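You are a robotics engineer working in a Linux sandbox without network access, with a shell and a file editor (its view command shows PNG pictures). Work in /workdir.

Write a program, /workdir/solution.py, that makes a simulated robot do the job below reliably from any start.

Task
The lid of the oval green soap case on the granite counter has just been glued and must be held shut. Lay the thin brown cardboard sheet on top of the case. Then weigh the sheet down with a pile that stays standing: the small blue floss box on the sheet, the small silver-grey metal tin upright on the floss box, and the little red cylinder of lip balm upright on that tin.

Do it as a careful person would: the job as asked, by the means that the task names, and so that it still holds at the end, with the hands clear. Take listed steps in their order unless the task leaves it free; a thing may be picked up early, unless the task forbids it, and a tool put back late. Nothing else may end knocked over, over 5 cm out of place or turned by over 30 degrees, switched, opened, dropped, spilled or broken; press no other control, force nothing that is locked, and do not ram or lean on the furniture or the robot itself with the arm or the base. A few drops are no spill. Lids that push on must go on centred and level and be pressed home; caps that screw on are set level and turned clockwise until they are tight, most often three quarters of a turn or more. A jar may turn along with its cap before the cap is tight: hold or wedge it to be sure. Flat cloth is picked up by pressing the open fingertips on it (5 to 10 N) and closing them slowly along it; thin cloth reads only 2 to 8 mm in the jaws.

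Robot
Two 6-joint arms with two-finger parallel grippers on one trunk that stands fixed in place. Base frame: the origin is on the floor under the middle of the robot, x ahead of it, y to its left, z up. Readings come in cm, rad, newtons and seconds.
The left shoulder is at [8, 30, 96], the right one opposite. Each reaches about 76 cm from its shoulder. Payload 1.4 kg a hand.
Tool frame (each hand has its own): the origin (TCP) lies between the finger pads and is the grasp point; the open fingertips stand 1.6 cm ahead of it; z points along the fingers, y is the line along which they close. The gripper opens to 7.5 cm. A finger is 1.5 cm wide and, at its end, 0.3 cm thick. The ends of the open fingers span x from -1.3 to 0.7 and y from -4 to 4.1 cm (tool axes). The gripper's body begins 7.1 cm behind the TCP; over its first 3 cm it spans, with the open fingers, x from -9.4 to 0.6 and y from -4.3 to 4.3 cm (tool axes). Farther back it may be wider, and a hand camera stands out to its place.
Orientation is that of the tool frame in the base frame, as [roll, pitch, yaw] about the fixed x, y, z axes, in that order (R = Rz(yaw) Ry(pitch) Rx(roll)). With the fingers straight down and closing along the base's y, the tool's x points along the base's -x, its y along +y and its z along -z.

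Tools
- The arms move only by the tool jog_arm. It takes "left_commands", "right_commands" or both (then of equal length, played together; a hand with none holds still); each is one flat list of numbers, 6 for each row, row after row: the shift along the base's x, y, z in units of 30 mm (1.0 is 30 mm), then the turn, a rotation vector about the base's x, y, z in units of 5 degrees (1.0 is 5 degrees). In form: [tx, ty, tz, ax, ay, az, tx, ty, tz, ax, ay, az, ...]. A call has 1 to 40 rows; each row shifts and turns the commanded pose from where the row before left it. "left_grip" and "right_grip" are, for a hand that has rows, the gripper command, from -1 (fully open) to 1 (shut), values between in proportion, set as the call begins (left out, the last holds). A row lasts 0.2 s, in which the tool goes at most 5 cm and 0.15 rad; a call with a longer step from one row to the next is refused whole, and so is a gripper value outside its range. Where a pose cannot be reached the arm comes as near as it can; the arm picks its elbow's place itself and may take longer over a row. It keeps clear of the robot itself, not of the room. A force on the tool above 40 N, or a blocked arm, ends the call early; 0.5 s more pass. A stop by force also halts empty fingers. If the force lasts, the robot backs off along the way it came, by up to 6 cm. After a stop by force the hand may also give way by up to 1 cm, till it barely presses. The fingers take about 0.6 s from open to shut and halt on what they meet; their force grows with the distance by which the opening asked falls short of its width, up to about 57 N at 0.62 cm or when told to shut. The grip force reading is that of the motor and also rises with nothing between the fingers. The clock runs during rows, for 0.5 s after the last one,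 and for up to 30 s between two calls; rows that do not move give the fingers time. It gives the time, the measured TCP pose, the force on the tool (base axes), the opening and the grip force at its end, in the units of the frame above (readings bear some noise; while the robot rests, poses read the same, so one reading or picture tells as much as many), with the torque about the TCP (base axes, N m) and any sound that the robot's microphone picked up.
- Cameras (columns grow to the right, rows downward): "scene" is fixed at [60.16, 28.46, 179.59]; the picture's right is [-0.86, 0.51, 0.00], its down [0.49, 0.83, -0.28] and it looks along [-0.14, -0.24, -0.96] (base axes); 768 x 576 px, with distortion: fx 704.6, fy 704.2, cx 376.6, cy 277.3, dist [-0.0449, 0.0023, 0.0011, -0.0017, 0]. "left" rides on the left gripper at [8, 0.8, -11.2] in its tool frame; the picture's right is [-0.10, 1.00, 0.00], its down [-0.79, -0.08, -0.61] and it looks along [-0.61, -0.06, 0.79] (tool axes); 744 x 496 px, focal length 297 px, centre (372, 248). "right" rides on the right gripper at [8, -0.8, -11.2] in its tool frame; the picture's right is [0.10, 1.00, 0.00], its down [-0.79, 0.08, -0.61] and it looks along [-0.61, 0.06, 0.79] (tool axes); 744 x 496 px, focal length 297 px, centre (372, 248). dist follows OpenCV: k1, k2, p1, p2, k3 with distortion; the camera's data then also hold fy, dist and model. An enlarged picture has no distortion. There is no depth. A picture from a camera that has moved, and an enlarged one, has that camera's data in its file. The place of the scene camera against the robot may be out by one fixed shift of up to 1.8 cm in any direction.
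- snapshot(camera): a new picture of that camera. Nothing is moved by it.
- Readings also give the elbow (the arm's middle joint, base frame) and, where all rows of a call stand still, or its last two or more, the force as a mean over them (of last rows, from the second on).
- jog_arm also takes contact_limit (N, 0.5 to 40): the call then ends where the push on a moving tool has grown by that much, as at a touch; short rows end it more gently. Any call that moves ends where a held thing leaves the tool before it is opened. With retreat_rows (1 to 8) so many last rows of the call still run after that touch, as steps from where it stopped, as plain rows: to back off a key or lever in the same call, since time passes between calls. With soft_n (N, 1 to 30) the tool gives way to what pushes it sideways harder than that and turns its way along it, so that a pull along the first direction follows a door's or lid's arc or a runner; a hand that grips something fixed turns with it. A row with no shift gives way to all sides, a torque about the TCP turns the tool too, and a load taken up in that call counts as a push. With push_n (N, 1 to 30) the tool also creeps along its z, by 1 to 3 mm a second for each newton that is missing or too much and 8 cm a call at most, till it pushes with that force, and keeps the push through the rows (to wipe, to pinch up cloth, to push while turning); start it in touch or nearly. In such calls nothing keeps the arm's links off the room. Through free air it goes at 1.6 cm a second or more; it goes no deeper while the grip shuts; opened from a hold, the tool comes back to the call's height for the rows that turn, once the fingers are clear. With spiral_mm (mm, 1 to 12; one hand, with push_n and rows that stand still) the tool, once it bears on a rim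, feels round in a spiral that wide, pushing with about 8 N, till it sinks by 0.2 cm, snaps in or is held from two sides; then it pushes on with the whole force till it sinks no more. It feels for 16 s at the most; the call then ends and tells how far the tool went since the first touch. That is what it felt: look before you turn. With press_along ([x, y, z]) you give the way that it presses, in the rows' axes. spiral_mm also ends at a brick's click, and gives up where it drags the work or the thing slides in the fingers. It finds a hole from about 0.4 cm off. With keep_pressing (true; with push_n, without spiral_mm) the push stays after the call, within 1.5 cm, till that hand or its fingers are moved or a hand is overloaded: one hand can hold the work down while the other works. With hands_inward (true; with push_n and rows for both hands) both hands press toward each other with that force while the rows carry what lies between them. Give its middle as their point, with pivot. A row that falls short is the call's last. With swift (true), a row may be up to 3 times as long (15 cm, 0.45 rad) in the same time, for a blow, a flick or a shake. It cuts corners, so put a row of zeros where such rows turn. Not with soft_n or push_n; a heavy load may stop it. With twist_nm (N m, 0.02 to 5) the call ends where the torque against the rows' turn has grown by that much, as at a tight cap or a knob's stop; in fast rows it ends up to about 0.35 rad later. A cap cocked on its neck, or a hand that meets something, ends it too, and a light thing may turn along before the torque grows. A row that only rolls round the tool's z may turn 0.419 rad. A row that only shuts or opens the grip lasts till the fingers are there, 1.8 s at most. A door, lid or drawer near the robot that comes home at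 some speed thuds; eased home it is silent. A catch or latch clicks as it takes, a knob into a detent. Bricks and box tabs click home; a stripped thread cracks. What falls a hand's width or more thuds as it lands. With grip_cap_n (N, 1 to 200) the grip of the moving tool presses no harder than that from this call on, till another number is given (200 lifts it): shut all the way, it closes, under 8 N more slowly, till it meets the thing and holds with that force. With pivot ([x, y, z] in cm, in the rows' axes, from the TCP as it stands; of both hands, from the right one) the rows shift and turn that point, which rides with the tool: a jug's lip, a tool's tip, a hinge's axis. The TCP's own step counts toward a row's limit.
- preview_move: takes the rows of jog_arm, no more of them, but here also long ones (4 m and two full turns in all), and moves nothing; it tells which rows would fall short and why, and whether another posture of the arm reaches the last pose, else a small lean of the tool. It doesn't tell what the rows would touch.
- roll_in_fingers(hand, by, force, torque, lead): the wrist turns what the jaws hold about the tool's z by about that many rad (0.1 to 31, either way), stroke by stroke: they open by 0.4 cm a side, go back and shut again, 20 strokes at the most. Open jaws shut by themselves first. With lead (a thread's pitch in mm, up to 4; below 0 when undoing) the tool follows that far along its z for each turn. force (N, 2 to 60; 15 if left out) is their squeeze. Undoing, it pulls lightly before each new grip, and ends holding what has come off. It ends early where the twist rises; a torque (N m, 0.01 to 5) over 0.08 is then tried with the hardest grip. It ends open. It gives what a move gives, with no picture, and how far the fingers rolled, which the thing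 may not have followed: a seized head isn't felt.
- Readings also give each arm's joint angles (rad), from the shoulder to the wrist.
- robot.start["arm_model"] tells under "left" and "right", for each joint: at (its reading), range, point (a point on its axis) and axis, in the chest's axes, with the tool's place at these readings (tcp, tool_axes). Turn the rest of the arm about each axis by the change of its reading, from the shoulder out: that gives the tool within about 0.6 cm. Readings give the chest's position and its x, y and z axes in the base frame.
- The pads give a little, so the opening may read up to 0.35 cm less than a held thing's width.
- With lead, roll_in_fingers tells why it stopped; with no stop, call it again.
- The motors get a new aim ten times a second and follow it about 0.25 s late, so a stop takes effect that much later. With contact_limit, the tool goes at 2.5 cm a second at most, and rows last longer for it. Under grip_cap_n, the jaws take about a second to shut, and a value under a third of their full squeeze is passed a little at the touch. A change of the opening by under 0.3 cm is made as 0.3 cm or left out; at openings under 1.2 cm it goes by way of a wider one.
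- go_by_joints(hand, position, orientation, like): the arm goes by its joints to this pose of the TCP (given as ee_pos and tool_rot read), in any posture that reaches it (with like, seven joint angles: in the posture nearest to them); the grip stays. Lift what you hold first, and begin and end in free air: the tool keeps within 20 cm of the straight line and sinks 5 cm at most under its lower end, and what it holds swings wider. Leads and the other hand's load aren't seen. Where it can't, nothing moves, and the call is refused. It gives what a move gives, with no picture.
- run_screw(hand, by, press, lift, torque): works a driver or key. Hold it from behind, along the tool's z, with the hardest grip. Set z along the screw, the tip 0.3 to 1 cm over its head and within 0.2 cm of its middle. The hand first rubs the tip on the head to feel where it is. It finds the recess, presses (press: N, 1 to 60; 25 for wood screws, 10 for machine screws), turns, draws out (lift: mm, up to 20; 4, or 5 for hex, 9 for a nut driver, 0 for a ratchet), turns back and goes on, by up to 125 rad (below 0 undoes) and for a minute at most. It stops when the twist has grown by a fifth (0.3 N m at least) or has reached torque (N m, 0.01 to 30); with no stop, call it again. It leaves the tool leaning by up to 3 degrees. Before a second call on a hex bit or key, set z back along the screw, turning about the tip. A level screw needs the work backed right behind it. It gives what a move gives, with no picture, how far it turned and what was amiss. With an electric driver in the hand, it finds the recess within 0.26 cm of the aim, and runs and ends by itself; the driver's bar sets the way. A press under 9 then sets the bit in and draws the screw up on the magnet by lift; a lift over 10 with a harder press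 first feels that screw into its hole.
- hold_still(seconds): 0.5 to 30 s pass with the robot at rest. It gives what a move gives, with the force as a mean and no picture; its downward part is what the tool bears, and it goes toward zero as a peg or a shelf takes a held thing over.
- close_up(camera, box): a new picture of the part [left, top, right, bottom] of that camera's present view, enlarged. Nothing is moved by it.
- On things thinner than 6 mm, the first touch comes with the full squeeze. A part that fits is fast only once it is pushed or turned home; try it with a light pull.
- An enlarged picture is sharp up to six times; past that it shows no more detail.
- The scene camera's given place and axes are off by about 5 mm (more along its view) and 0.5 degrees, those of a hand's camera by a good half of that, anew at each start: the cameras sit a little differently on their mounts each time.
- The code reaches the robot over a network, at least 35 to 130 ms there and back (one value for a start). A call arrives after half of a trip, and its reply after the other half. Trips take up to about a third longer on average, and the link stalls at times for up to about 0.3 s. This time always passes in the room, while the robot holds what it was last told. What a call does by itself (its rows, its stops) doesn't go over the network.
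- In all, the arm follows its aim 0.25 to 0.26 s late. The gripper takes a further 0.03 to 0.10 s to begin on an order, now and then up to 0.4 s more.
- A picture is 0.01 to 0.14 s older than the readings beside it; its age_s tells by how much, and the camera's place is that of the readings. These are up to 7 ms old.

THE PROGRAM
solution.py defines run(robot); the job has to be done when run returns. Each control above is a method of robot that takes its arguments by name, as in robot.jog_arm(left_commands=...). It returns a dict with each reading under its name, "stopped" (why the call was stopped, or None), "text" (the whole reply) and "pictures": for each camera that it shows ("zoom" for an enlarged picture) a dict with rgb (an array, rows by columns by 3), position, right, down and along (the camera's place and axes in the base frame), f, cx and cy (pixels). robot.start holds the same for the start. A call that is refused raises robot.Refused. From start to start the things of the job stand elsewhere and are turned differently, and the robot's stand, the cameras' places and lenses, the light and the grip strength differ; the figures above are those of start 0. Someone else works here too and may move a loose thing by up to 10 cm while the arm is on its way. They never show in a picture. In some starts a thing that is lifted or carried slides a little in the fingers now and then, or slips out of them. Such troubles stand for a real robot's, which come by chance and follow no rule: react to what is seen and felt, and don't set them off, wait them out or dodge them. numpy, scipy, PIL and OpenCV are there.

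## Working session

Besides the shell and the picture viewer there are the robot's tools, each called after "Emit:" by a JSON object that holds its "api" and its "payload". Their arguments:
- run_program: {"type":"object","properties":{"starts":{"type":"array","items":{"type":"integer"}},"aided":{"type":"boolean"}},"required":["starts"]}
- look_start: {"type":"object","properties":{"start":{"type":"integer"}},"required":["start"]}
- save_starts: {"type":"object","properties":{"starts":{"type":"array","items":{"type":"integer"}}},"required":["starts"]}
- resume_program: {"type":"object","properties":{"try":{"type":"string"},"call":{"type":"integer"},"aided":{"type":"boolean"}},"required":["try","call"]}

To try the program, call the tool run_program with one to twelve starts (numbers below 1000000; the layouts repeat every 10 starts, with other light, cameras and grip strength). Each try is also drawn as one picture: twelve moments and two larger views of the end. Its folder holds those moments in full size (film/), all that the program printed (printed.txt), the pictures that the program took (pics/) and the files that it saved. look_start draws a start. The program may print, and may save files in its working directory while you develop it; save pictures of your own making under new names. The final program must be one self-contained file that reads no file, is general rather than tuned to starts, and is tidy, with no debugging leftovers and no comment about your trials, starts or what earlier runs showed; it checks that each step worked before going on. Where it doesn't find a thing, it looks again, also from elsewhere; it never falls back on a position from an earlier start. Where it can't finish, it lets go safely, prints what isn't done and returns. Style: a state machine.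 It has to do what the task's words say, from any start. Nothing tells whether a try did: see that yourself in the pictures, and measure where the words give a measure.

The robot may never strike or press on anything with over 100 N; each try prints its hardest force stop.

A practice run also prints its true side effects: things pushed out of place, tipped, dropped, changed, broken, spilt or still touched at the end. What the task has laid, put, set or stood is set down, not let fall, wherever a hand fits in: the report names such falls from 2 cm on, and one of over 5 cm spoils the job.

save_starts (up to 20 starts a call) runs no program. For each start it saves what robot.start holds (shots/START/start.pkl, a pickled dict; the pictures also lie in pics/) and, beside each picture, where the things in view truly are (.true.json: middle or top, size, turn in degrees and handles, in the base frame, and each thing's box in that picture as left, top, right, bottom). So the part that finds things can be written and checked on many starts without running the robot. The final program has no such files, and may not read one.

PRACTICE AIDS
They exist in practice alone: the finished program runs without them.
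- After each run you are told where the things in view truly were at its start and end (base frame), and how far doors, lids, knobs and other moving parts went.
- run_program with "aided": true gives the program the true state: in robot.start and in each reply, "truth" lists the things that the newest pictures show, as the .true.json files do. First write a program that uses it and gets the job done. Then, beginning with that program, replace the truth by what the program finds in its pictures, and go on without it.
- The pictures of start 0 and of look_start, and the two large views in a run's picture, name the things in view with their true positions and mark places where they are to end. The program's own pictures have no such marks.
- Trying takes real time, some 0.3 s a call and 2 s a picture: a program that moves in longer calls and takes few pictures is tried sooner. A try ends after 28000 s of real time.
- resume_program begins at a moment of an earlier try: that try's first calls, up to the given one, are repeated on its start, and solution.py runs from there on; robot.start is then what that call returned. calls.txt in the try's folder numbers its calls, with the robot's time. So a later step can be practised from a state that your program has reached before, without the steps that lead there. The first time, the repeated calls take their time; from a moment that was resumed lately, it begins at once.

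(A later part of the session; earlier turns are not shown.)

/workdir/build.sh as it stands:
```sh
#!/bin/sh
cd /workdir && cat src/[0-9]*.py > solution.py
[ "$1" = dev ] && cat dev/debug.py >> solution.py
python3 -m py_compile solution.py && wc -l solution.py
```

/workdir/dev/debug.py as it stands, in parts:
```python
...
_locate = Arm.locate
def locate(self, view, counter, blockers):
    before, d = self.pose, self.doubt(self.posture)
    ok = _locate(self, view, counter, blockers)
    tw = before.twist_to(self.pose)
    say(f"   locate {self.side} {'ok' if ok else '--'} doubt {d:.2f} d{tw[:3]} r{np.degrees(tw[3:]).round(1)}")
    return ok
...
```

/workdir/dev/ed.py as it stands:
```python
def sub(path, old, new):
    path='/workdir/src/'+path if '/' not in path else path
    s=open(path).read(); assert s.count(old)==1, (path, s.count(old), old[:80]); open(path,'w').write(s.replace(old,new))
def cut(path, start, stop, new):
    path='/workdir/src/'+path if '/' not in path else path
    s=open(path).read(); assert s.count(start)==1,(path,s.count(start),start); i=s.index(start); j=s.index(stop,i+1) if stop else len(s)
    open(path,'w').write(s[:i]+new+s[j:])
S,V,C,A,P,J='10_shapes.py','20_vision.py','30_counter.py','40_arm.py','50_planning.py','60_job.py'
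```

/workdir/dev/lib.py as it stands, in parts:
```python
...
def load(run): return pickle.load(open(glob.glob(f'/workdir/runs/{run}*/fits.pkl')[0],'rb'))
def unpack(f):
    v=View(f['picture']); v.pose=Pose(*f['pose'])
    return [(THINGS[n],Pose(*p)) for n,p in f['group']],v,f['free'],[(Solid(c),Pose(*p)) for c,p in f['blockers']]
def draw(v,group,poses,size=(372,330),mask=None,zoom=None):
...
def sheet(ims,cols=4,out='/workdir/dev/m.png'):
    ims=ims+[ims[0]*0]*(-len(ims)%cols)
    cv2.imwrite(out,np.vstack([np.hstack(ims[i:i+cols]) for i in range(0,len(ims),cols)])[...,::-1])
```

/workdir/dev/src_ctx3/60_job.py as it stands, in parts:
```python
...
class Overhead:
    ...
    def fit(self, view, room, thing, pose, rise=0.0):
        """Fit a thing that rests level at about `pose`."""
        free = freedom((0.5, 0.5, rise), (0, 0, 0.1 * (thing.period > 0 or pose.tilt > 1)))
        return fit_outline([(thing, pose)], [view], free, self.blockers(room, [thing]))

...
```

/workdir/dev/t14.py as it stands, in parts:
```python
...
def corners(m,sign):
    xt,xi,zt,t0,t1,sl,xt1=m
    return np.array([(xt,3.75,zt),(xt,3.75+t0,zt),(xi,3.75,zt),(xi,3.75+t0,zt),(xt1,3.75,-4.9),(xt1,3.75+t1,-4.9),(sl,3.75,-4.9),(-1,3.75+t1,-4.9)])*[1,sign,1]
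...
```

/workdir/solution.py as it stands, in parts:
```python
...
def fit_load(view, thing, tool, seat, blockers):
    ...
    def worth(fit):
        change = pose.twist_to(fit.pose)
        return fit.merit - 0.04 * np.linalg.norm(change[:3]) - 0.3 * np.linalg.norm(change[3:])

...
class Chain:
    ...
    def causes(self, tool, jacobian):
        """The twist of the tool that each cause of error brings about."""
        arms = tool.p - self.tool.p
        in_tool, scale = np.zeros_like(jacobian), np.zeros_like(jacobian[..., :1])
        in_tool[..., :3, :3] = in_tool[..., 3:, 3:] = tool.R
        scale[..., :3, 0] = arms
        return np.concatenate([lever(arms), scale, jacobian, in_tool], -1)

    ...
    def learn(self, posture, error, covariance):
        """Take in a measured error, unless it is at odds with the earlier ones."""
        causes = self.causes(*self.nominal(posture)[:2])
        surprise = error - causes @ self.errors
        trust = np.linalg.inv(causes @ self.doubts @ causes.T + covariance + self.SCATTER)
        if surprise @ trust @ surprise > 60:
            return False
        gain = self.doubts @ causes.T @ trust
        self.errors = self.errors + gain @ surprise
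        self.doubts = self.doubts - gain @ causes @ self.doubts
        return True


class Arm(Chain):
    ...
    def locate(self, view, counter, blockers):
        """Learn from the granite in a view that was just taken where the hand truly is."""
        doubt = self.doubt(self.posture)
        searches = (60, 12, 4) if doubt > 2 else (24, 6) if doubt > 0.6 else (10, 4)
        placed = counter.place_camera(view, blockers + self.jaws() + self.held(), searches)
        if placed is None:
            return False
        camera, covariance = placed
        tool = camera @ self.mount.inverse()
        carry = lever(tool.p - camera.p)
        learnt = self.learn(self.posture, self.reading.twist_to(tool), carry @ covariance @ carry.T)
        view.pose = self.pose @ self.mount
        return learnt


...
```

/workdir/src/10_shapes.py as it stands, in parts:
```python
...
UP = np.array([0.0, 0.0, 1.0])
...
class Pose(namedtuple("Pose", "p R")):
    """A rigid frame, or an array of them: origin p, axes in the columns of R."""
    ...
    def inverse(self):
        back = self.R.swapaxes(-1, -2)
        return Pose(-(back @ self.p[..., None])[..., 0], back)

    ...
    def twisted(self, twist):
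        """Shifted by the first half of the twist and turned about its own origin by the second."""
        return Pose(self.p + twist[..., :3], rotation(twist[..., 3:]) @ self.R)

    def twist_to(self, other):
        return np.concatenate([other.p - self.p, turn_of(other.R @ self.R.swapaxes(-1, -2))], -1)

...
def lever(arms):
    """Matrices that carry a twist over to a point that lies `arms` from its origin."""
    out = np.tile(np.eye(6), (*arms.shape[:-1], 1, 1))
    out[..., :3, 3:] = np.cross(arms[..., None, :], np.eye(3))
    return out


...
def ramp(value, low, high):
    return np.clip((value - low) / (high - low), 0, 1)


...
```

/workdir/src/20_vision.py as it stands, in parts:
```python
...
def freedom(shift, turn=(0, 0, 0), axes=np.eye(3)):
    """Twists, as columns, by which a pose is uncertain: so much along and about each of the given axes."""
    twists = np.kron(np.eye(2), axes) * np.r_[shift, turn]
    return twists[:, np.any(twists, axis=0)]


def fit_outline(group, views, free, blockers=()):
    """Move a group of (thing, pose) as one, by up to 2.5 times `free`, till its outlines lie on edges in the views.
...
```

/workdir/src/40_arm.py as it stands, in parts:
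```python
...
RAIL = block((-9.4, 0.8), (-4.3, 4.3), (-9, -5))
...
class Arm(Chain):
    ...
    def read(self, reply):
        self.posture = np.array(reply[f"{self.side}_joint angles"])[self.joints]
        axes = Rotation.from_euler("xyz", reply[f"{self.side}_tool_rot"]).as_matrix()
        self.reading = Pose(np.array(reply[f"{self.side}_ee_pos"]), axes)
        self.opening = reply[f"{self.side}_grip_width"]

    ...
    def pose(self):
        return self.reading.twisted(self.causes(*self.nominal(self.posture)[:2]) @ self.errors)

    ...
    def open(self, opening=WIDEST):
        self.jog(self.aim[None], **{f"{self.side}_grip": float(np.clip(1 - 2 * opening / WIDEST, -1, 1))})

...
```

```bash
cd /workdir && cat > dev/t42.py <<'E'
exec(open('/workdir/dev/lib.py').read())
run,k=sys.argv[1].split(':'); f=load(run)[int(k)]
g,v,free,bl=unpack(f); th,pose=g[0]
tool=[p for so,p in bl if so.corners.shape==RAIL.corners.shape and np.allclose(so.corners,RAIL.corners)][0]; seat=tool.inverse()@pose
pinch=tool.R[:,1]; down=-UP; ims=[]
for way,turn,loose in [(0,0,False),(0,0,True),(0,-.25,True),(0,.25,True),(.9,0,True),(.9,.25,True),(.9,-.25,True)]:
    guess=tool.twisted(np.r_[way*down,turn*pinch])@seat
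    fr=freedom((0.35 if loose else 0.1,0.07,0.35),(0.005,0.045*loose,0.005),np.c_[np.cross(pinch,down),pinch,down])
    ft=fit_outline([(th,guess)],[v],lever(guess.p-tool.p)@fr,bl); ch=pose.twist_to(ft.pose)
    print(way,turn,loose,f'e{ft.edge:.2f} c{ft.colour:.2f} merit{ft.merit:.2f}',ch[:3],np.degrees(ch[3:]).round(0),'mid',(tool.inverse()@ft.pose)(th.solid.middle))
    ims.append(draw(v,g,[pose,ft.pose]))
sheet(ims)
E
python3 dev/t42.py 021_start323:488
```

```text
0 0 False e0.35 c0.91 merit0.80 [-0.12 -0.09 -0.32] [-0. -0. -0.] mid [ 0.69 -0.01  0.01]
0 0 True e0.69 c0.85 merit1.11 [-0.6  -0.37 -0.4 ] [ 2. -3.  0.] mid [ 0.9  -0.01 -0.69]
0 -0.25 True e0.84 c0.83 merit1.25 [-0.27 -0.15 -0.18] [  8. -13.   0.] mid [ 0.84  0.01 -0.95]
0 0.25 True e0.45 c0.86 merit0.88 [-0.82 -0.5  -0.05] [-4.  7. -0.] mid [ 0.53 -0.02 -0.44]
0.9 0 True e0.70 c0.85 merit1.13 [-0.62 -0.38 -0.41] [ 1. -3.  0.] mid [ 0.92 -0.01 -0.69]
0.9 0.25 True e0.44 c0.88 merit0.88 [-0.82 -0.51 -0.02] [-5.  9. -0.] mid [ 0.49 -0.02 -0.3 ]
0.9 -0.25 True e0.85 c0.83 merit1.26 [-0.32 -0.19 -0.22] [  7. -13.   0.] mid [ 0.86  0.01 -0.96]
```

View /workdir/dev/m.png

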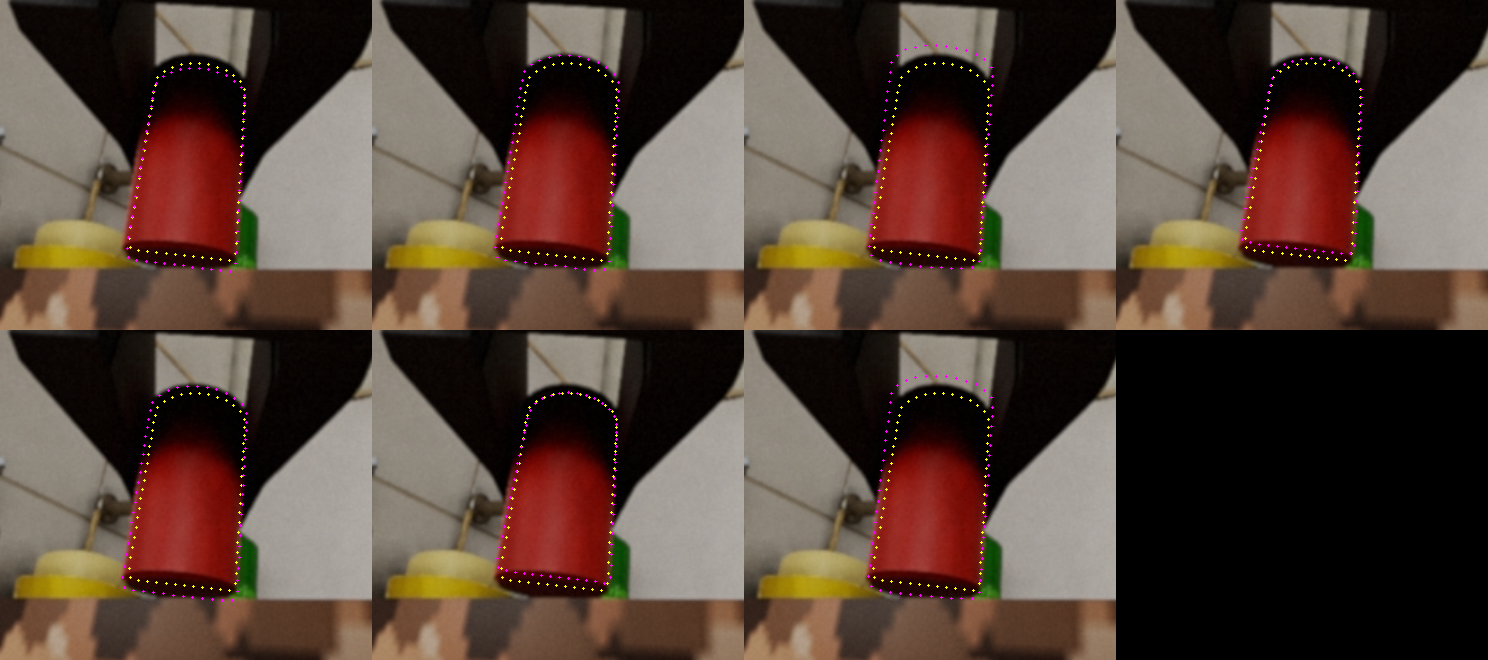

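```bash
cd /workdir && cat > dev/t43.py <<'E'
exec(open('/workdir/dev/lib.py').read())
import os
TN={'tin':'small tin'}
for run in sys.argv[1:]:
  F=load(run); seen=set(); n_all=n_moved=0
  for k,f in enumerate(F):
    n=f['group'][0][0]
    if n not in ('tin','lip balm','floss box') or f['kind']!='hand' or f['free'].shape[1]<5 or id(f['picture']) in seen: continue
    seen.add(id(f['picture'])); t=[t for t in f['truth'] or [] if t['name']==TN.get(n,n)]
    g,v,free,bl=unpack(f); th,pose=g[0]
    tools=[p for so,p in bl if so.corners.shape==RAIL.corners.shape and np.allclose(so.corners,RAIL.corners)]
    if not tools: continue
    tool=tools[0]; seat=tool.inverse()@pose; pinch=tool.R[:,1]; down=-UP; n_all+=1
    def fit_from(way,turn,loose):
        guess=tool.twisted(np.r_[way*down,turn*pinch])@seat
        fr=freedom((0.35 if loose else 0.1,0.07,0.35),(0.005,0.045*loose,0.005),np.c_[np.cross(pinch,down),pinch,down])
        return fit_outline([(th,guess)],[v],lever(guess.p-tool.p)@fr,bl)
    if np.degrees(np.linalg.norm(pose.twist_to(Pose(*f['fit'][0]))[3:]))<3 and f['fit'][1]>.62: continue
    stayed=fit_from(0,0,False)
    if stayed.edge>.7: continue
    n_moved+=1
    C=[fit_from(w,u,True) for w in (0,.9,1.8,2.7) for u in (0,-.25,.25,-.55,.55)]
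    def choose(extra):
        def worth(fit):
            c=pose.twist_to(fit.pose); turn=np.linalg.norm(c[3:]); return fit.merit-.04*np.linalg.norm(c[:3])-.3*turn-extra*ramp(turn,.1,.2)
        m=max(C,key=worth); return m if worth(m)-worth(stayed)>.05+.5*max(0,stayed.edge-.35) else stayed
    R=[choose(x) for x in (0,.12,.2)]; turn=lambda r:np.degrees(np.linalg.norm(pose.twist_to(r.pose)[3:]))
    if R[0] is not R[1] or R[0] is not R[2] or turn(R[0])>8:
        print(run,k,n,' | '.join(f'r{turn(r):.0f} tilt{np.degrees(r.pose.tilt):.0f} e{r.edge:.2f}' for r in R),'true',t[0]['tilt'] if t else '?',flush=True)
E
R=$(ls -d runs/01[3-9]_start* runs/02[01]_start* | xargs -n1 basename); A=$(echo "$R" | awk 'NR%2'); B=$(echo "$R" | awk 'NR%2==0')
(OMP_NUM_THREADS=1 python3 dev/t43.py $A > /tmp/a.txt 2>&1 &  OMP_NUM_THREADS=1 python3 dev/t43.py $B > /tmp/b.txt 2>&1; wait); sort /tmp/a.txt /tmp/b.txt
```

```text
013_start0 500 lip balm r9 tilt9 e0.90 | r0 tilt0 e0.64 | r0 tilt0 e0.64 true 0
013_start2 245 floss box r12 tilt7 e0.78 | r6 tilt1 e0.65 | r6 tilt1 e0.65 true 5
016_start205 247 floss box r8 tilt7 e0.97 | r8 tilt7 e0.97 | r0 tilt1 e0.64 true 7
016_start205 256 floss box r8 tilt8 e0.95 | r8 tilt8 e0.95 | r8 tilt8 e0.95 true 7
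016_start205 265 floss box r8 tilt8 e0.96 | r8 tilt8 e0.96 | r8 tilt8 e0.96 true 7
016_start209 396 floss box r8 tilt2 e0.56 | r7 tilt3 e0.55 | r7 tilt3 e0.55 true 4
018_start210 813 lip balm r33 tilt20 e0.86 | r0 tilt13 e0.48 | r0 tilt13 e0.48 true 23
018_start210 987 lip balm r13 tilt56 e0.29 | r13 tilt56 e0.29 | r13 tilt56 e0.29 true 37
018_start213 614 lip balm r39 tilt74 e0.91 | r39 tilt74 e0.91 | r39 tilt74 e0.91 true 72
021_start323 488 lip balm r15 tilt14 e0.85 | r3 tilt3 e0.70 | r3 tilt3 e0.70 true 1
```

```bash
cd /workdir && sed -i 's/-.3\*turn-extra\*ramp(turn,.1,.2)/-(.3*turn if not extra else extra*ramp(turn,.05,.22))/; s/for x in (0,.12,.2)/for x in (0,.18,.2)/' dev/t43.py && R=$(ls -d runs/01[3-9]_start* runs/02[01]_start* | xargs -n1 basename); A=$(echo "$R" | awk 'NR%2'); B=$(echo "$R" | awk 'NR%2==0')
(OMP_NUM_THREADS=1 python3 dev/t43.py $A > /tmp/a.txt 2>&1 &  OMP_NUM_THREADS=1 python3 dev/t43.py $B > /tmp/b.txt 2>&1; wait); sort /tmp/a.txt /tmp/b.txt
```

```text
013_start0 500 lip balm r9 tilt9 e0.90 | r0 tilt0 e0.64 | r0 tilt0 e0.64 true 0
013_start2 245 floss box r12 tilt7 e0.78 | r6 tilt1 e0.65 | r6 tilt1 e0.65 true 5
014_start101 489 tin r5 tilt5 e0.80 | r5 tilt5 e0.79 | r5 tilt5 e0.79 true 4
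016_start201 500 tin r6 tilt6 e0.88 | r0 tilt1 e0.63 | r0 tilt1 e0.63 true 3
016_start205 256 floss box r8 tilt8 e0.95 | r8 tilt8 e0.95 | r8 tilt8 e0.95 true 7
016_start205 265 floss box r8 tilt8 e0.96 | r8 tilt8 e0.96 | r8 tilt8 e0.96 true 7
016_start209 396 floss box r8 tilt2 e0.56 | r7 tilt3 e0.55 | r7 tilt3 e0.55 true 4
018_start210 813 lip balm r33 tilt20 e0.86 | r33 tilt20 e0.86 | r33 tilt20 e0.86 true 23
018_start210 987 lip balm r13 tilt56 e0.29 | r13 tilt56 e0.29 | r13 tilt56 e0.29 true 37
018_start213 614 lip balm r39 tilt74 e0.91 | r39 tilt74 e0.91 | r39 tilt74 e0.91 true 72
021_start323 488 lip balm r15 tilt14 e0.85 | r3 tilt3 e0.70 | r3 tilt3 e0.70 true 1
```

```bash
cd /workdir && python3 - <<'E'
exec(open('dev/ed.py').read())
sub(V,"return fit.merit - 0.04 * np.linalg.norm(change[:3]) - 0.3 * np.linalg.norm(change[3:])",
      "return fit.merit - 0.04 * np.linalg.norm(change[:3]) - 0.18 * ramp(np.linalg.norm(change[3:]), 0.05, 0.22)")
E
./build.sh; awk 'length>120{print FILENAME": "FNR}' solution.py; (python3 -m pyflakes solution.py || true) 2>&1 | head
python3 - <<'E'
import ast,re
src=open('/workdir/solution.py').read(); tree=ast.parse(src)
names=set()
for n in ast.walk(tree):
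    if isinstance(n,(ast.FunctionDef,ast.ClassDef)): names.add(n.name)
    if isinstance(n,ast.Name) and isinstance(n.ctx,ast.Store): names.add(n.id)
    if isinstance(n,ast.Attribute) and isinstance(n.ctx,ast.Store): names.add(n.attr)
    if isinstance(n,ast.alias): names.add((n.asname or n.name).split('.')[0])
print('once:',[n for n in sorted(names) if len(re.findall(r'\b'+n+r'\b',src))<2])
E
grep -n -i "truth\|open(\|pickle\|debug\|trial\|start [0-9]\|run [0-9]\|hook" solution.py | cut -c1-140; grep -n "#" solution.py | grep -v -- "----" | cut -c1-160; grep -n "print(" solution.py; tail -c 120 solution.py; cp -r src src_022
```

```text
1899 solution.py
python3.13: No module named pyflakes
once: ['__call__', '__matmul__', 'align', 'calibrate', 'give_up', 'grasp', 'recover', 'set_down', 'survey', 'unfold']
429:    """Random search, narrowing round the best trials, for the step that puts most outline points on edges."""
431:    trials = rng.uniform(-scope, scope, (3000, size))
435:        index = np.clip(np.rint(2 * (trials @ rates.T + reach)).astype(int), 0, score.shape[1] - 1)
436:        merit = soft[rows, index].mean(1) - 0.002 * ((trials + amount) ** 2).sum(1)
437:        best = trials[np.argsort(-merit)[:40]]
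438:        trials = np.repeat(best, 40, 0) + rng.normal(0, 0.6 * blur * scope, (1600, size))
439:        trials[:40] = best
978:    def open(self, opening=WIDEST):
1780:        arm.open(opening_for(self.task.thing, self.room.poses[self.task.thing]))
1855:        arm.open(arm.opening + 0.8)
1856:        arm.open(opening_for(thing, pose))
1873:            arm.open(opening_for(task.thing, task.pick @ task.seat))
554:COUNTER_HEIGHT = 86.0  # a first guess, till the height is measured
747:    # The causes of that error: shift, turn and scale of the map, offsets of the joints, shift and turn of the tool.
1268:# A thing is taken with the tool at `pick`, sits in it at `seat`, and touches down on its `spot` in the pose `goal`.
1528:                print(f"{state.name}: {trouble}")
1534:        print(reason)
1765:            print("The pile stands on the soap case.")
1893:        print("Not on the pile:", ", ".join(thing.name for thing in PILE[self.room.stacked() if self.room else 1:]))
g in PILE[self.room.stacked() if self.room else 1:]))
        return State.DONE


def run(robot):
    Job(robot).run()
```

```bash
cd /workdir && sed -i 's/\btrials\b/guesses/g' src/20_vision.py && python3 - <<'E'
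exec(open('dev/ed.py').read())
sub(A,'''        if surprise @ trust @ surprise > 60:
            return False
        gain = self.doubts @ causes.T @ trust
        self.errors = self.errors + gain @ surprise
        self.doubts = self.doubts - gain @ causes @ self.doubts
        return True
''','''        if surprise @ trust @ surprise <= 60:
            gain = self.doubts @ causes.T @ trust
            self.errors = self.errors + gain @ surprise
            self.doubts = self.doubts - gain @ causes @ self.doubts
''')
sub(A,'''        if placed is None:
            return False
        camera, covariance = placed
        tool = camera @ self.mount.inverse()
        carry = lever(tool.p - camera.p)
        learnt = self.learn(self.posture, self.reading.twist_to(tool), carry @ covariance @ carry.T)
        view.pose = self.pose @ self.mount
        return learnt
''','''        if placed is not None:
            camera, covariance = placed
            tool = camera @ self.mount.inverse()
            carry = lever(tool.p - camera.p)
            self.learn(self.posture, self.reading.twist_to(tool), carry @ covariance @ carry.T)
            view.pose = self.pose @ self.mount
''')
sub('/workdir/dev/debug.py','''    ok = _locate(self, view, counter, blockers)
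''','''    was = self.errors; _locate(self, view, counter, blockers); ok = self.errors is not was
''')
E
grep -n "locate(\|learn(" src/*.py; ./build.sh; awk 'length>120{print FILENAME": "FNR}' solution.py; sed -n 428,441p solution.py; rm -rf src_022; cp -r src src_022; md5sum solution.py
```

```text
src/40_arm.py:98:    def learn(self, posture, error, covariance):
src/40_arm.py:284:    def locate(self, view, counter, blockers):
src/40_arm.py:293:            self.learn(self.posture, self.reading.twist_to(tool), carry @ covariance @ carry.T)
src/60_job.py:210:        arm.locate(view, self.room.counter, self.room.solids())
1895 solution.py
def coarse_step(score, rates, reach, scope, amount, rng):
    """Random search, narrowing round the best guesses, for the step that puts most outline points on edges."""
    rows, size = np.arange(len(rates)), rates.shape[1]
    guesses = rng.uniform(-scope, scope, (3000, size))
    for blur in (0.25, 0.12, 0.05, 0.02):
        width = np.clip(blur * reach, 1.0, 8.0)
        soft = cv2.GaussianBlur(cv2.dilate(score, np.ones((1, int(width) | 1))), (0, 1), width)
        index = np.clip(np.rint(2 * (guesses @ rates.T + reach)).astype(int), 0, score.shape[1] - 1)
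        merit = soft[rows, index].mean(1) - 0.002 * ((guesses + amount) ** 2).sum(1)
        best = guesses[np.argsort(-merit)[:40]]
        guesses = np.repeat(best, 40, 0) + rng.normal(0, 0.6 * blur * scope, (1600, size))
        guesses[:40] = best
    return best[0]

697247316da9c127cdb2e10fac2a4970  solution.py
```

Emit:
{"api": "run_program", "payload": {"starts": [410,411,412,413,414,415,416,417,418,419]}}

```text
start 410: the program ran to its end; ended at 359 s after 256 calls; force stops 0; side effects: none; picture: runs/022_start410/film.png
truly, at the start (base frame, cm): cardboard sheet middle [55.5, 3.2, 86.2], turned -90.0 degrees; soap box middle [65.8, -4.8, 88.0], turned -94.0 degrees; floss box middle [58.0, 32.0, 87.5], turned -90.0 degrees; small tin middle [57.5, 24.7, 89.5], turned -158.0 degrees; lip balm middle [59.0, 14.1, 89.0], turned -90.0 degrees; body lotion bottle middle [60.0, 41.0, 93.3], turned -40.0 degrees; body lotion pump middle [59.7, 40.6, 103.0], slid to -0.0 (shut 0.0, open 1.3); hand wash bottle middle [67.5, 41.2, 91.8], turned -10.0 degrees; hand wash pump middle [67.4, 40.9, 100.0], slid to -0.0 (shut 0.0, open 1.3); soap tub middle [78.5, 38.6, 89.0], turned -90.0 degrees; round soap cake middle [78.5, 38.6, 90.5], turned -90.0 degrees
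truly, at the end (base frame, cm): cardboard sheet middle [66.0, -4.9, 90.2], turned -37.0 degrees; soap box middle [65.8, -4.8, 88.0], turned -94.0 degrees; floss box middle [65.7, -5.0, 91.9], turned -120.0 degrees; small tin middle [65.5, -5.3, 96.9], turned 162.0 degrees; lip balm middle [65.8, -5.1, 103.4], turned -38.0 degrees; body lotion pump middle [59.7, 40.6, 103.0], slid to -0.0 (shut 0.0, open 1.3); body lotion bottle middle [60.0, 41.0, 93.3], turned -40.0 degrees
truly, parts that move: body lotion pump slides from 0 (shut) to 13 (open) mm: -0 at the start, -0 to -0 on the way, -0 at the end; hand wash pump slides from 0 (shut) to 13 (open) mm: -0 at the start, -0 to -0 on the way, -0 at the end; washbasin tap turns from 0 (shut) to 120 (open) degrees: 0 at the start, 0 to 0 on the way, 0 at the end
REACH: the lip balm is no longer where it was
The pile stands on the soap case.

start 411: the program ran to its end; ended at 552 s after 385 calls; force stops 0; side effects: none; picture: runs/022_start411/film.png
truly, at the start (base frame, cm): cardboard sheet middle [45.5, 18.2, 86.2], turned -90.0 degrees; soap box middle [64.0, 10.1, 88.0], turned 179.0 degrees; floss box middle [53.3, 48.0, 87.5], turned -86.0 degrees; small tin middle [51.9, 36.1, 89.5], turned 13.0 degrees; lip balm middle [49.0, 29.1, 89.0], turned -90.0 degrees; body lotion bottle middle [50.0, 56.0, 93.3], turned -40.0 degrees; body lotion pump middle [49.7, 55.6, 103.0], slid to -0.0 (shut 0.0, open 1.3); hand wash bottle middle [57.5, 56.2, 91.8], turned -10.0 degrees; hand wash pump middle [57.4, 55.9, 100.0], slid to -0.0 (shut 0.0, open 1.3); stand mirror glass middle [56.5, -37.5, 58.5], turned to 0.0 degrees (shut -30.0, open 45.0); soap tub middle [68.5, 53.6,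 89.0], turned -90.0 degrees; round soap cake middle [68.5, 53.6, 90.5], turned -90.0 degrees; cleaning alcohol bottle middle [64.5, -45.2, 64.4], turned -100.0 degrees; bag of rags middle [60.8, -54.8, 66.5]; wooden box middle [46.5, -48.2, 55.0], turned -87.0 degrees; stand mirror middle [56.3, -37.5, 54.3], turned -82.0 degrees
truly, at the end (base frame, cm): cardboard sheet middle [64.0, 10.0, 90.2], turned -59.0 degrees; soap box middle [64.0, 10.1, 88.0], turned 179.0 degrees; floss box middle [63.8, 10.0, 91.9], turned -111.0 degrees; small tin middle [64.2, 9.9, 96.9], turned -58.0 degrees; lip balm middle [64.2, 9.8, 103.4], turned -104.0 degrees; body lotion pump middle [49.7, 55.6, 103.0], slid to -0.0 (shut 0.0, open 1.3); body lotion bottle middle [50.0, 56.0, 93.3], turned -40.0 degrees; hand wash pump middle [57.4, 55.9, 100.0], slid to -0.0 (shut 0.0, open 1.3); hand wash bottle middle [57.5, 56.2, 91.8], turned -10.0 degrees
truly, parts that move: body lotion pump slides from 0 (shut) to 13 (open) mm: -0 at the start, -0 to -0 on the way, -0 at the end; hand wash pump slides from 0 (shut) to 13 (open) mm: -0 at the start, -0 to -0 on the way, -0 at the end; stand mirror glass turns from -30 (shut) to 45 (open) degrees: 0 at the start, 0 to 0 on the way, 0 at the end; washbasin tap turns from 0 (shut) to 120 (open) degrees: 0 at the start, 0 to 0 on the way, 0 at the end
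GRASP: the tin is no longer where it was
REACH: the floss box is no longer where it was
SET_DOWN: the lip balm has not come down on its spot
The pile stands on the soap case.

start 412: the program ran to its end; ended at 470 s after 316 calls; force stops 0; side effects: none; picture: runs/022_start412/film.png
truly, at the start (base frame, cm): cardboard sheet middle [45.5, 3.2, 86.2], turned -90.0 degrees; soap box middle [60.3, -3.1, 88.0], turned 6.0 degrees; floss box middle [49.0, 31.4, 87.5], turned 2.0 degrees; small tin middle [46.7, 23.4, 89.5], turned 58.0 degrees; lip balm middle [49.0, 14.1, 89.0], turned -90.0 degrees; body lotion bottle middle [50.0, 41.0, 93.3], turned -40.0 degrees; body lotion pump middle [49.7, 40.6, 103.0], slid to -0.0 (shut 0.0, open 1.3); hand wash bottle middle [57.5, 41.2, 91.8], turned -10.0 degrees; hand wash pump middle [57.4, 40.9, 100.0], slid to -0.0 (shut 0.0, open 1.3); soap tub middle [68.5, 38.6, 89.0], turned -90.0 degrees; round soap cake middle [68.5, 38.6, 90.5], turned -90.0 degrees; lid middle [64.5, -60.2, 77.7], turned -100.0 degrees; stand mirror glass middle [56.5, -52.5, 58.5], turned to 0.0 degrees (shut -30.0, open 45.0)
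truly, at the end (base frame, cm): cardboard sheet middle [60.5, -3.2, 90.2], turned -99.0 degrees; soap box middle [60.3, -3.1, 88.0], turned 6.0 degrees; floss box middle [60.3, -3.3, 91.9], turned -28.0 degrees; small tin middle [60.4, -3.4, 96.9], turned 50.0 degrees; lip balm middle [60.3, -3.5, 103.4], turned -93.0 degrees; body lotion pump middle [49.7, 40.6, 103.0], slid to -0.0 (shut 0.0, open 1.3); body lotion bottle middle [50.0, 41.0, 93.3], turned -40.0 degrees; hand wash pump middle [57.4, 40.9, 100.0], slid to -0.0 (shut 0.0, open 1.3); hand wash bottle middle [57.5, 41.2, 91.8], turned -10.0 degrees
truly, parts that move: body lotion pump slides from 0 (shut) to 13 (open) mm: -0 at the start, -0 to -0 on the way, -0 at the end; hand wash pump slides from 0 (shut) to 13 (open) mm: -0 at the start, -0 to -0 on the way, -0 at the end; stand mirror glass turns from -30 (shut) to 45 (open) degrees: 0 at the start, 0 to 0 on the way, 0 at the end; washbasin tap turns from 0 (shut) to 120 (open) degrees: 0 at the start, 0 to 0 on the way, 0 at the end
CARRY: the left arm was stopped: stopped in row 8 (left hand): the held thing left the tool; the commanded pose is now the measured one
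The pile stands on the soap case.

start 413: the program ran to its end; ended at 359 s after 259 calls; force stops 0; side effects: none; picture: runs/022_start413/film.png
truly, at the start (base frame, cm): cardboard sheet middle [45.5, 8.2, 86.2], turned -90.0 degrees; soap box middle [66.1, -0.1, 88.0], turned 157.0 degrees; floss box middle [45.7, 36.5, 87.5], turned 131.0 degrees; small tin middle [56.6, 35.6, 89.5], turned 64.0 degrees; lip balm middle [49.0, 19.1, 89.0], turned -90.0 degrees; body lotion bottle middle [50.0, 46.0, 93.3], turned -40.0 degrees; body lotion pump middle [49.7, 45.6, 103.0], slid to -0.0 (shut 0.0, open 1.3); hand wash bottle middle [57.5, 46.2, 91.8], turned -10.0 degrees; hand wash pump middle [57.4, 45.9, 100.0], slid to -0.0 (shut 0.0, open 1.3); soap tub middle [68.5, 43.6, 89.0], turned -90.0 degrees; round soap cake middle [68.5, 43.6, 90.5], turned -90.0 degrees; lid middle [64.5, -55.2, 77.7], turned -100.0 degrees; stand mirror glass middle [56.5, -47.5, 58.5], turned to 0.0 degrees (shut -30.0, open 45.0); washbasin tap middle [75.7, 43.0, 107.1], turned to 0.0 degrees (shut 0.0, open 120.0); cleaning alcohol bottle middle [64.5, -55.2, 64.4], turned -100.0 degrees; stand mirror middle [56.3, -47.5, 54.3], turned -82.0 degrees
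truly, at the end (base frame, cm): cardboard sheet middle [66.2, -0.2, 90.2], turned -54.0 degrees; soap box middle [66.1, -0.1, 88.0], turned 157.0 degrees; floss box middle [66.5, -0.5, 91.9], turned 53.0 degrees; small tin middle [66.8, -0.8, 96.9], turned 28.0 degrees; lip balm middle [66.6, -0.7, 103.4], turned -94.0 degrees; body lotion pump middle [49.7, 45.6, 103.0], slid to -0.0 (shut 0.0, open 1.3); body lotion bottle middle [50.0, 46.0, 93.3], turned -40.0 degrees; hand wash pump middle [57.4, 45.9, 100.0], slid to -0.0 (shut 0.0, open 1.3); hand wash bottle middle [57.5, 46.2, 91.8], turned -10.0 degrees
truly, parts that move: body lotion pump slides from 0 (shut) to 13 (open) mm: -0 at the start, -0 to -0 on the way, -0 at the end; hand wash pump slides from 0 (shut) to 13 (open) mm: -0 at the start, -0 to -0 on the way, -0 at the end; stand mirror glass turns from -30 (shut) to 45 (open) degrees: 0 at the start, 0 to 0 on the way, 0 at the end; washbasin tap turns from 0 (shut) to 120 (open) degrees: 0 at the start, 0 to 0 on the way, 0 at the end
The pile stands on the soap case.

start 414: the program ran to its end; ended at 379 s after 270 calls; force stops 0; side effects: none; picture: runs/022_start414/film.png
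truly, at the start (base frame, cm): cardboard sheet middle [50.5, 18.2, 86.2], turned -90.0 degrees; soap box middle [63.4, 9.5, 88.0], turned 99.0 degrees; floss box middle [51.4, 46.1, 87.5], turned -104.0 degrees; small tin middle [55.4, 34.6, 89.5], turned 90.0 degrees; lip balm middle [54.0, 29.1, 89.0], turned -90.0 degrees; body lotion bottle middle [55.0, 56.0, 93.3], turned -40.0 degrees; body lotion pump middle [54.7, 55.6, 103.0], slid to -0.0 (shut 0.0, open 1.3); hand wash bottle middle [62.5, 56.2, 91.8], turned -10.0 degrees; lid middle [69.5, -45.2, 77.7], turned -100.0 degrees; hand wash pump middle [62.4, 55.9, 100.0], slid to -0.0 (shut 0.0, open 1.3); stand mirror glass middle [61.5, -37.5, 58.5], turned to 0.0 degrees (shut -30.0, open 45.0); wooden box middle [51.5, -48.2, 55.0], turned -87.0 degrees; soap tub middle [73.5, 53.6, 89.0], turned -90.0 degrees; round soap cake middle [73.5, 53.6, 90.5], turned -90.0 degrees; bag of rags middle [65.8, -54.8, 66.5]; cleaning alcohol bottle middle [69.5, -45.2, 64.4], turned -100.0 degrees
truly, at the end (base frame, cm): cardboard sheet middle [63.4, 9.3, 90.2], turned -54.0 degrees; soap box middle [63.4, 9.5, 88.0], turned 99.0 degrees; floss box middle [63.4, 9.5, 91.9], turned -112.0 degrees; small tin middle [63.5, 9.5, 96.9], turned 7.0 degrees; lip balm middle [63.1, 9.4, 103.4], turned -120.0 degrees; body lotion pump middle [54.7, 55.6, 103.0], slid to -0.0 (shut 0.0, open 1.3); body lotion bottle middle [55.0, 56.0, 93.3], turned -40.0 degrees; hand wash pump middle [62.4, 55.9, 100.0], slid to -0.0 (shut 0.0, open 1.3)
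truly, parts that move: body lotion pump slides from 0 (shut) to 13 (open) mm: -0 at the start, -0 to -0 on the way, -0 at the end; hand wash pump slides from 0 (shut) to 13 (open) mm: -0 at the start, -0 to -0 on the way, -0 at the end; stand mirror glass turns from -30 (shut) to 45 (open) degrees: 0 at the start, 0 to 0 on the way, 0 at the end; washbasin tap turns from 0 (shut) to 120 (open) degrees: 0 at the start, 0 to 0 on the way, 0 at the end
The pile stands on the soap case.

start 415: the program ran to its end; ended at 348 s after 273 calls; force stops 0; side effects: none; picture: runs/022_start415/film.png
truly, at the start (base frame, cm): cardboard sheet middle [40.5, 8.2, 86.2], turned -90.0 degrees; soap box middle [58.2, -1.0, 88.0], turned -17.0 degrees; floss box middle [43.9, 36.0, 87.5], turned 164.0 degrees; small tin middle [46.8, 26.3, 89.5], turned -129.0 degrees; lip balm middle [44.0, 19.1, 89.0], turned -90.0 degrees; body lotion bottle middle [45.0, 46.0, 93.3], turned -40.0 degrees; body lotion pump middle [44.7, 45.6, 103.0], slid to -0.0 (shut 0.0, open 1.3); hand wash bottle middle [52.5, 46.2, 91.8], turned -10.0 degrees; hand wash pump middle [52.4, 45.9, 100.0], slid to -0.0 (shut 0.0, open 1.3); lid middle [59.5, -55.2, 77.7], turned -100.0 degrees; soap tub middle [63.5, 43.6, 89.0], turned -90.0 degrees; round soap cake middle [63.5, 43.6, 90.5], turned -90.0 degrees; stand mirror glass middle [51.5, -47.5, 58.5], turned to 0.0 degrees (shut -30.0, open 45.0); cleaning alcohol bottle middle [59.5, -55.2, 64.4], turned -100.0 degrees; stand mirror middle [51.3, -47.5, 54.3], turned -82.0 degrees; rag middle [81.8, -30.8, 78.6], its own corners [[81.1, -25.6, 76.6], [88.7, -28.6, 76.6], [78.6, -38.5, 78.6], [83.2, -34.3, 77.3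]], 38% lying open
truly, at the end (base frame, cm): cardboard sheet middle [58.5, -1.1, 90.2], turned -51.0 degrees; soap box middle [58.2, -1.0, 88.0], turned -17.0 degrees; floss box middle [58.6, -1.3, 91.9], turned 148.0 degrees; small tin middle [58.7, -1.5, 96.9], turned -165.0 degrees; lip balm middle [58.6, -1.7, 103.4], turned -102.0 degrees; body lotion pump middle [44.7, 45.6, 103.0], slid to -0.0 (shut 0.0, open 1.3); body lotion bottle middle [45.0, 46.0, 93.3], turned -40.0 degrees; hand wash pump middle [52.4, 45.9, 100.0], slid to -0.0 (shut 0.0, open 1.3); hand wash bottle middle [52.5, 46.2, 91.8], turned -10.0 degrees; round soap cake middle [63.5, 43.6, 90.5], turned -90.0 degrees; soap tub middle [63.5, 43.6, 89.0], turned -90.0 degrees
truly, parts that move: body lotion pump slides from 0 (shut) to 13 (open) mm: -0 at the start, -0 to -0 on the way, -0 at the end; hand wash pump slides from 0 (shut) to 13 (open) mm: -0 at the start, -0 to -0 on the way, -0 at the end; stand mirror glass turns from -30 (shut) to 45 (open) degrees: 0 at the start, 0 to 0 on the way, 0 at the end; washbasin tap turns from 0 (shut) to 120 (open) degrees: 0 at the start, 0 to 0 on the way, 0 at the end
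REACH: the tin is no longer where it was
The pile stands on the soap case.

start 416: the program ran to its end; ended at 429 s after 289 calls; force stops 0; side effects: none; picture: runs/022_start416/film.png
truly, at the start (base frame, cm): cardboard sheet middle [40.5, 8.2, 86.2], turned -90.0 degrees; soap box middle [53.2, -0.1, 88.0], turned -10.0 degrees; floss box middle [47.5, 29.7, 87.5], turned 5.0 degrees; small tin middle [40.3, 27.1, 89.5], turned 84.0 degrees; lip balm middle [44.0, 19.1, 89.0], turned -90.0 degrees; body lotion bottle middle [45.0, 46.0, 93.3], turned -40.0 degrees; hand wash bottle middle [52.5, 46.2, 91.8], turned -10.0 degrees; lid middle [59.5, -55.2, 77.7], turned -100.0 degrees; soap tub middle [63.5, 43.6, 89.0], turned -90.0 degrees; round soap cake middle [63.5, 43.6, 90.5], turned -90.0 degrees; stand mirror glass middle [51.5, -47.5, 58.5], turned to 0.0 degrees (shut -30.0, open 45.0); cleaning alcohol bottle middle [59.5, -55.2, 64.4], turned -100.0 degrees; rag middle [81.8, -30.8, 78.6], its own corners [[81.1, -25.6, 76.6], [88.7, -28.6, 76.6], [78.6, -38.5, 78.6], [83.2, -34.3, 77.3]], 38% lying open; stand mirror middle [51.3, -47.5, 54.3], turned -82.0 degrees; cotton pad pack middle [82.5, -39.3, 85.7], turned -102.0 degrees; bag of rags middle [55.8, -64.8, 66.5]
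truly, at the end (base frame, cm): cardboard sheet middle [53.3, -0.4, 90.2], turned -51.0 degrees; soap box middle [53.2, -0.1, 88.0], turned -10.0 degrees; floss box middle [53.1, -0.6, 91.9], turned -14.0 degrees; small tin middle [53.4, -0.8, 96.9], turned 84.0 degrees; lip balm middle [53.4, -1.0, 103.4], turned -100.0 degrees; body lotion bottle middle [45.0, 46.0, 93.3], turned -40.0 degrees; round soap cake middle [63.5, 43.6, 90.5], turned -90.0 degrees; soap tub middle [63.5, 43.6, 89.0], turned -90.0 degrees
truly, parts that move: stand mirror glass turns from -30 (shut) to 45 (open) degrees: 0 at the start, 0 to 0 on the way, 0 at the end; washbasin tap turns from 0 (shut) to 120 (open) degrees: 0 at the start, 0 to 0 on the way, 0 at the end; body lotion pump slides from 0 (shut) to 13 (open) mm: -0 at the start, -0 to -0 on the way, -0 at the end; hand wash pump slides from 0 (shut) to 13 (open) mm: -0 at the start, -0 to -0 on the way, -0 at the end
The pile stands on the soap case.

start 417: the program ran to its end; ended at 463 s after 319 calls; force stops 0; side effects: none; picture: runs/022_start417/film.png
truly, at the start (base frame, cm): cardboard sheet middle [45.5, 13.2, 86.2], turned -90.0 degrees; soap box middle [61.0, 6.7, 88.0], turned 11.0 degrees; floss box middle [45.9, 41.9, 87.5], turned 36.0 degrees; small tin middle [45.9, 31.5, 89.5], turned 93.0 degrees; lip balm middle [49.0, 24.1, 89.0], turned -90.0 degrees; body lotion bottle middle [50.0, 51.0, 93.3], turned -40.0 degrees; body lotion pump middle [49.7, 50.6, 103.0], slid to -0.0 (shut 0.0, open 1.3); lid middle [64.5, -50.2, 77.7], turned -100.0 degrees; hand wash bottle middle [57.5, 51.2, 91.8], turned -10.0 degrees; hand wash pump middle [57.4, 50.9, 100.0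], slid to -0.0 (shut 0.0, open 1.3); stand mirror glass middle [56.5, -42.5, 58.5], turned to 0.0 degrees (shut -30.0, open 45.0); cleaning alcohol bottle middle [64.5, -50.2, 64.4], turned -100.0 degrees; wooden box middle [46.5, -53.2, 55.0], turned -87.0 degrees; soap tub middle [68.5, 48.6, 89.0], turned -90.0 degrees; round soap cake middle [68.5, 48.6, 90.5], turned -90.0 degrees; bag of rags middle [60.8, -59.8, 66.5]
truly, at the end (base frame, cm): cardboard sheet middle [61.2, 6.8, 90.2], turned -50.0 degrees; soap box middle [61.0, 6.7, 88.0], turned 11.0 degrees; floss box middle [60.9, 6.8, 91.9], turned -21.0 degrees; small tin middle [61.2, 6.8, 96.9], turned 73.0 degrees; lip balm middle [61.1, 6.8, 103.4], turned -130.0 degrees; body lotion pump middle [49.7, 50.6, 103.0], slid to -0.0 (shut 0.0, open 1.3); body lotion bottle middle [50.0, 51.0, 93.3], turned -40.0 degrees; hand wash pump middle [57.4, 50.9, 100.0], slid to -0.0 (shut 0.0, open 1.3); hand wash bottle middle [57.5, 51.2, 91.8], turned -10.0 degrees
truly, parts that move: body lotion pump slides from 0 (shut) to 13 (open) mm: -0 at the start, -0 to -0 on the way, -0 at the end; hand wash pump slides from 0 (shut) to 13 (open) mm: -0 at the start, -0 to -0 on the way, -0 at the end; stand mirror glass turns from -30 (shut) to 45 (open) degrees: 0 at the start, 0 to 0 on the way, 0 at the end; washbasin tap turns from 0 (shut) to 120 (open) degrees: 0 at the start, 0 to 0 on the way, 0 at the end
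REACH: the tin is no longer where it was
The pile stands on the soap case.

start 418: the program ran to its end; ended at 318 s after 239 calls; force stops 0; side effects: none; picture: runs/022_start418/film.png
truly, at the start (base frame, cm): cardboard sheet middle [50.5, 13.2, 86.2], turned -90.0 degrees; soap box middle [62.9, 4.6, 88.0], turned -95.0 degrees; floss box middle [51.2, 34.3, 87.5], turned -21.0 degrees; small tin middle [61.1, 40.1, 89.5], turned -26.0 degrees; lip balm middle [54.0, 24.1, 89.0], turned -90.0 degrees; body lotion bottle middle [55.0, 51.0, 93.3], turned -40.0 degrees; body lotion pump middle [54.7, 50.6, 103.0], slid to -0.0 (shut 0.0, open 1.3); hand wash bottle middle [62.5, 51.2, 91.8], turned -10.0 degrees; hand wash pump middle [62.4, 50.9, 100.0], slid to -0.0 (shut 0.0, open 1.3); lid middle [69.5, -50.2, 77.7], turned -100.0 degrees; soap tub middle [73.5, 48.6, 89.0], turned -90.0 degrees; round soap cake middle [73.5, 48.6, 90.5], turned -90.0 degrees; stand mirror glass middle [61.5, -42.5, 58.5], turned to 0.0 degrees (shut -30.0, open 45.0); wooden box middle [51.5, -53.2, 55.0], turned -87.0 degrees; cleaning alcohol bottle middle [69.5, -50.2, 64.4], turned -100.0 degrees
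truly, at the end (base frame, cm): cardboard sheet middle [63.1, 4.4, 90.2], turned -83.0 degrees; soap box middle [62.9, 4.6, 88.0], turned -95.0 degrees; floss box middle [62.8, 4.5, 91.9], turned -23.0 degrees; small tin middle [63.0, 4.3, 96.9], turned -59.0 degrees; lip balm middle [63.1, 4.2, 103.4], turned -112.0 degrees; body lotion pump middle [54.7, 50.6, 103.0], slid to -0.0 (shut 0.0, open 1.3); body lotion bottle middle [55.0, 51.0, 93.3], turned -40.0 degrees; hand wash pump middle [62.4, 50.9, 100.0], slid to -0.0 (shut 0.0, open 1.3)
truly, parts that move: body lotion pump slides from 0 (shut) to 13 (open) mm: -0 at the start, -0 to -0 on the way, -0 at the end; hand wash pump slides from 0 (shut) to 13 (open) mm: -0 at the start, -0 to -0 on the way, -0 at the end; stand mirror glass turns from -30 (shut) to 45 (open) degrees: 0 at the start, 0 to 0 on the way, 0 at the end; washbasin tap turns from 0 (shut) to 120 (open) degrees: 0 at the start, 0 to 0 on the way, 0 at the end
The pile stands on the soap case.

start 419: the program ran to its end; ended at 442 s after 281 calls; force stops 0; side effects: none; picture: runs/022_start419/film.png
truly, at the start (base frame, cm): cardboard sheet middle [55.5, 3.2, 86.2], turned -90.0 degrees; soap box middle [70.4, -4.5, 88.0], turned -109.0 degrees; floss box middle [60.5, 31.9, 87.5], turned -10.0 degrees; small tin middle [56.3, 21.9, 89.5], turned 6.0 degrees; lip balm middle [59.0, 14.1, 89.0], turned -90.0 degrees; body lotion bottle middle [60.0, 41.0, 93.3], turned -40.0 degrees; body lotion pump middle [59.7, 40.6, 103.0], slid to -0.0 (shut 0.0, open 1.3); hand wash bottle middle [67.5, 41.2, 91.8], turned -10.0 degrees; hand wash pump middle [67.4, 40.9, 100.0], slid to -0.0 (shut 0.0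, open 1.3); soap tub middle [78.5, 38.6, 89.0], turned -90.0 degrees; round soap cake middle [78.5, 38.6, 90.5], turned -90.0 degrees
truly, at the end (base frame, cm): cardboard sheet middle [70.3, -4.5, 90.2], turned -48.0 degrees; soap box middle [70.4, -4.5, 88.0], turned -109.0 degrees; floss box middle [70.3, -4.7, 91.9], turned 22.0 degrees; small tin middle [70.6, -4.6, 96.9], turned -4.0 degrees; lip balm middle [56.0, 7.8, 89.0], turned -87.0 degrees; body lotion pump middle [59.7, 40.6, 103.0], slid to -0.0 (shut 0.0, open 1.3); body lotion bottle middle [60.0, 41.0, 93.3], turned -40.0 degrees; hand wash pump middle [67.4, 40.9, 100.0], slid to -0.0 (shut 0.0, open 1.3)
truly, parts that move: body lotion pump slides from 0 (shut) to 13 (open) mm: -0 at the start, -0 to -0 on the way, -0 at the end; hand wash pump slides from 0 (shut) to 13 (open) mm: -0 at the start, -0 to -0 on the way, -0 at the end; washbasin tap turns from 0 (shut) to 120 (open) degrees: 0 at the start, 0 to 0 on the way, 0 at the end
REACH: the lip balm is no longer where it was
No hand can bring the floss box to the pile
No hand can bring the floss box to the pile
No hand can bring the floss box to the pile
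Not on the pile: floss box, tin, lip balm
```

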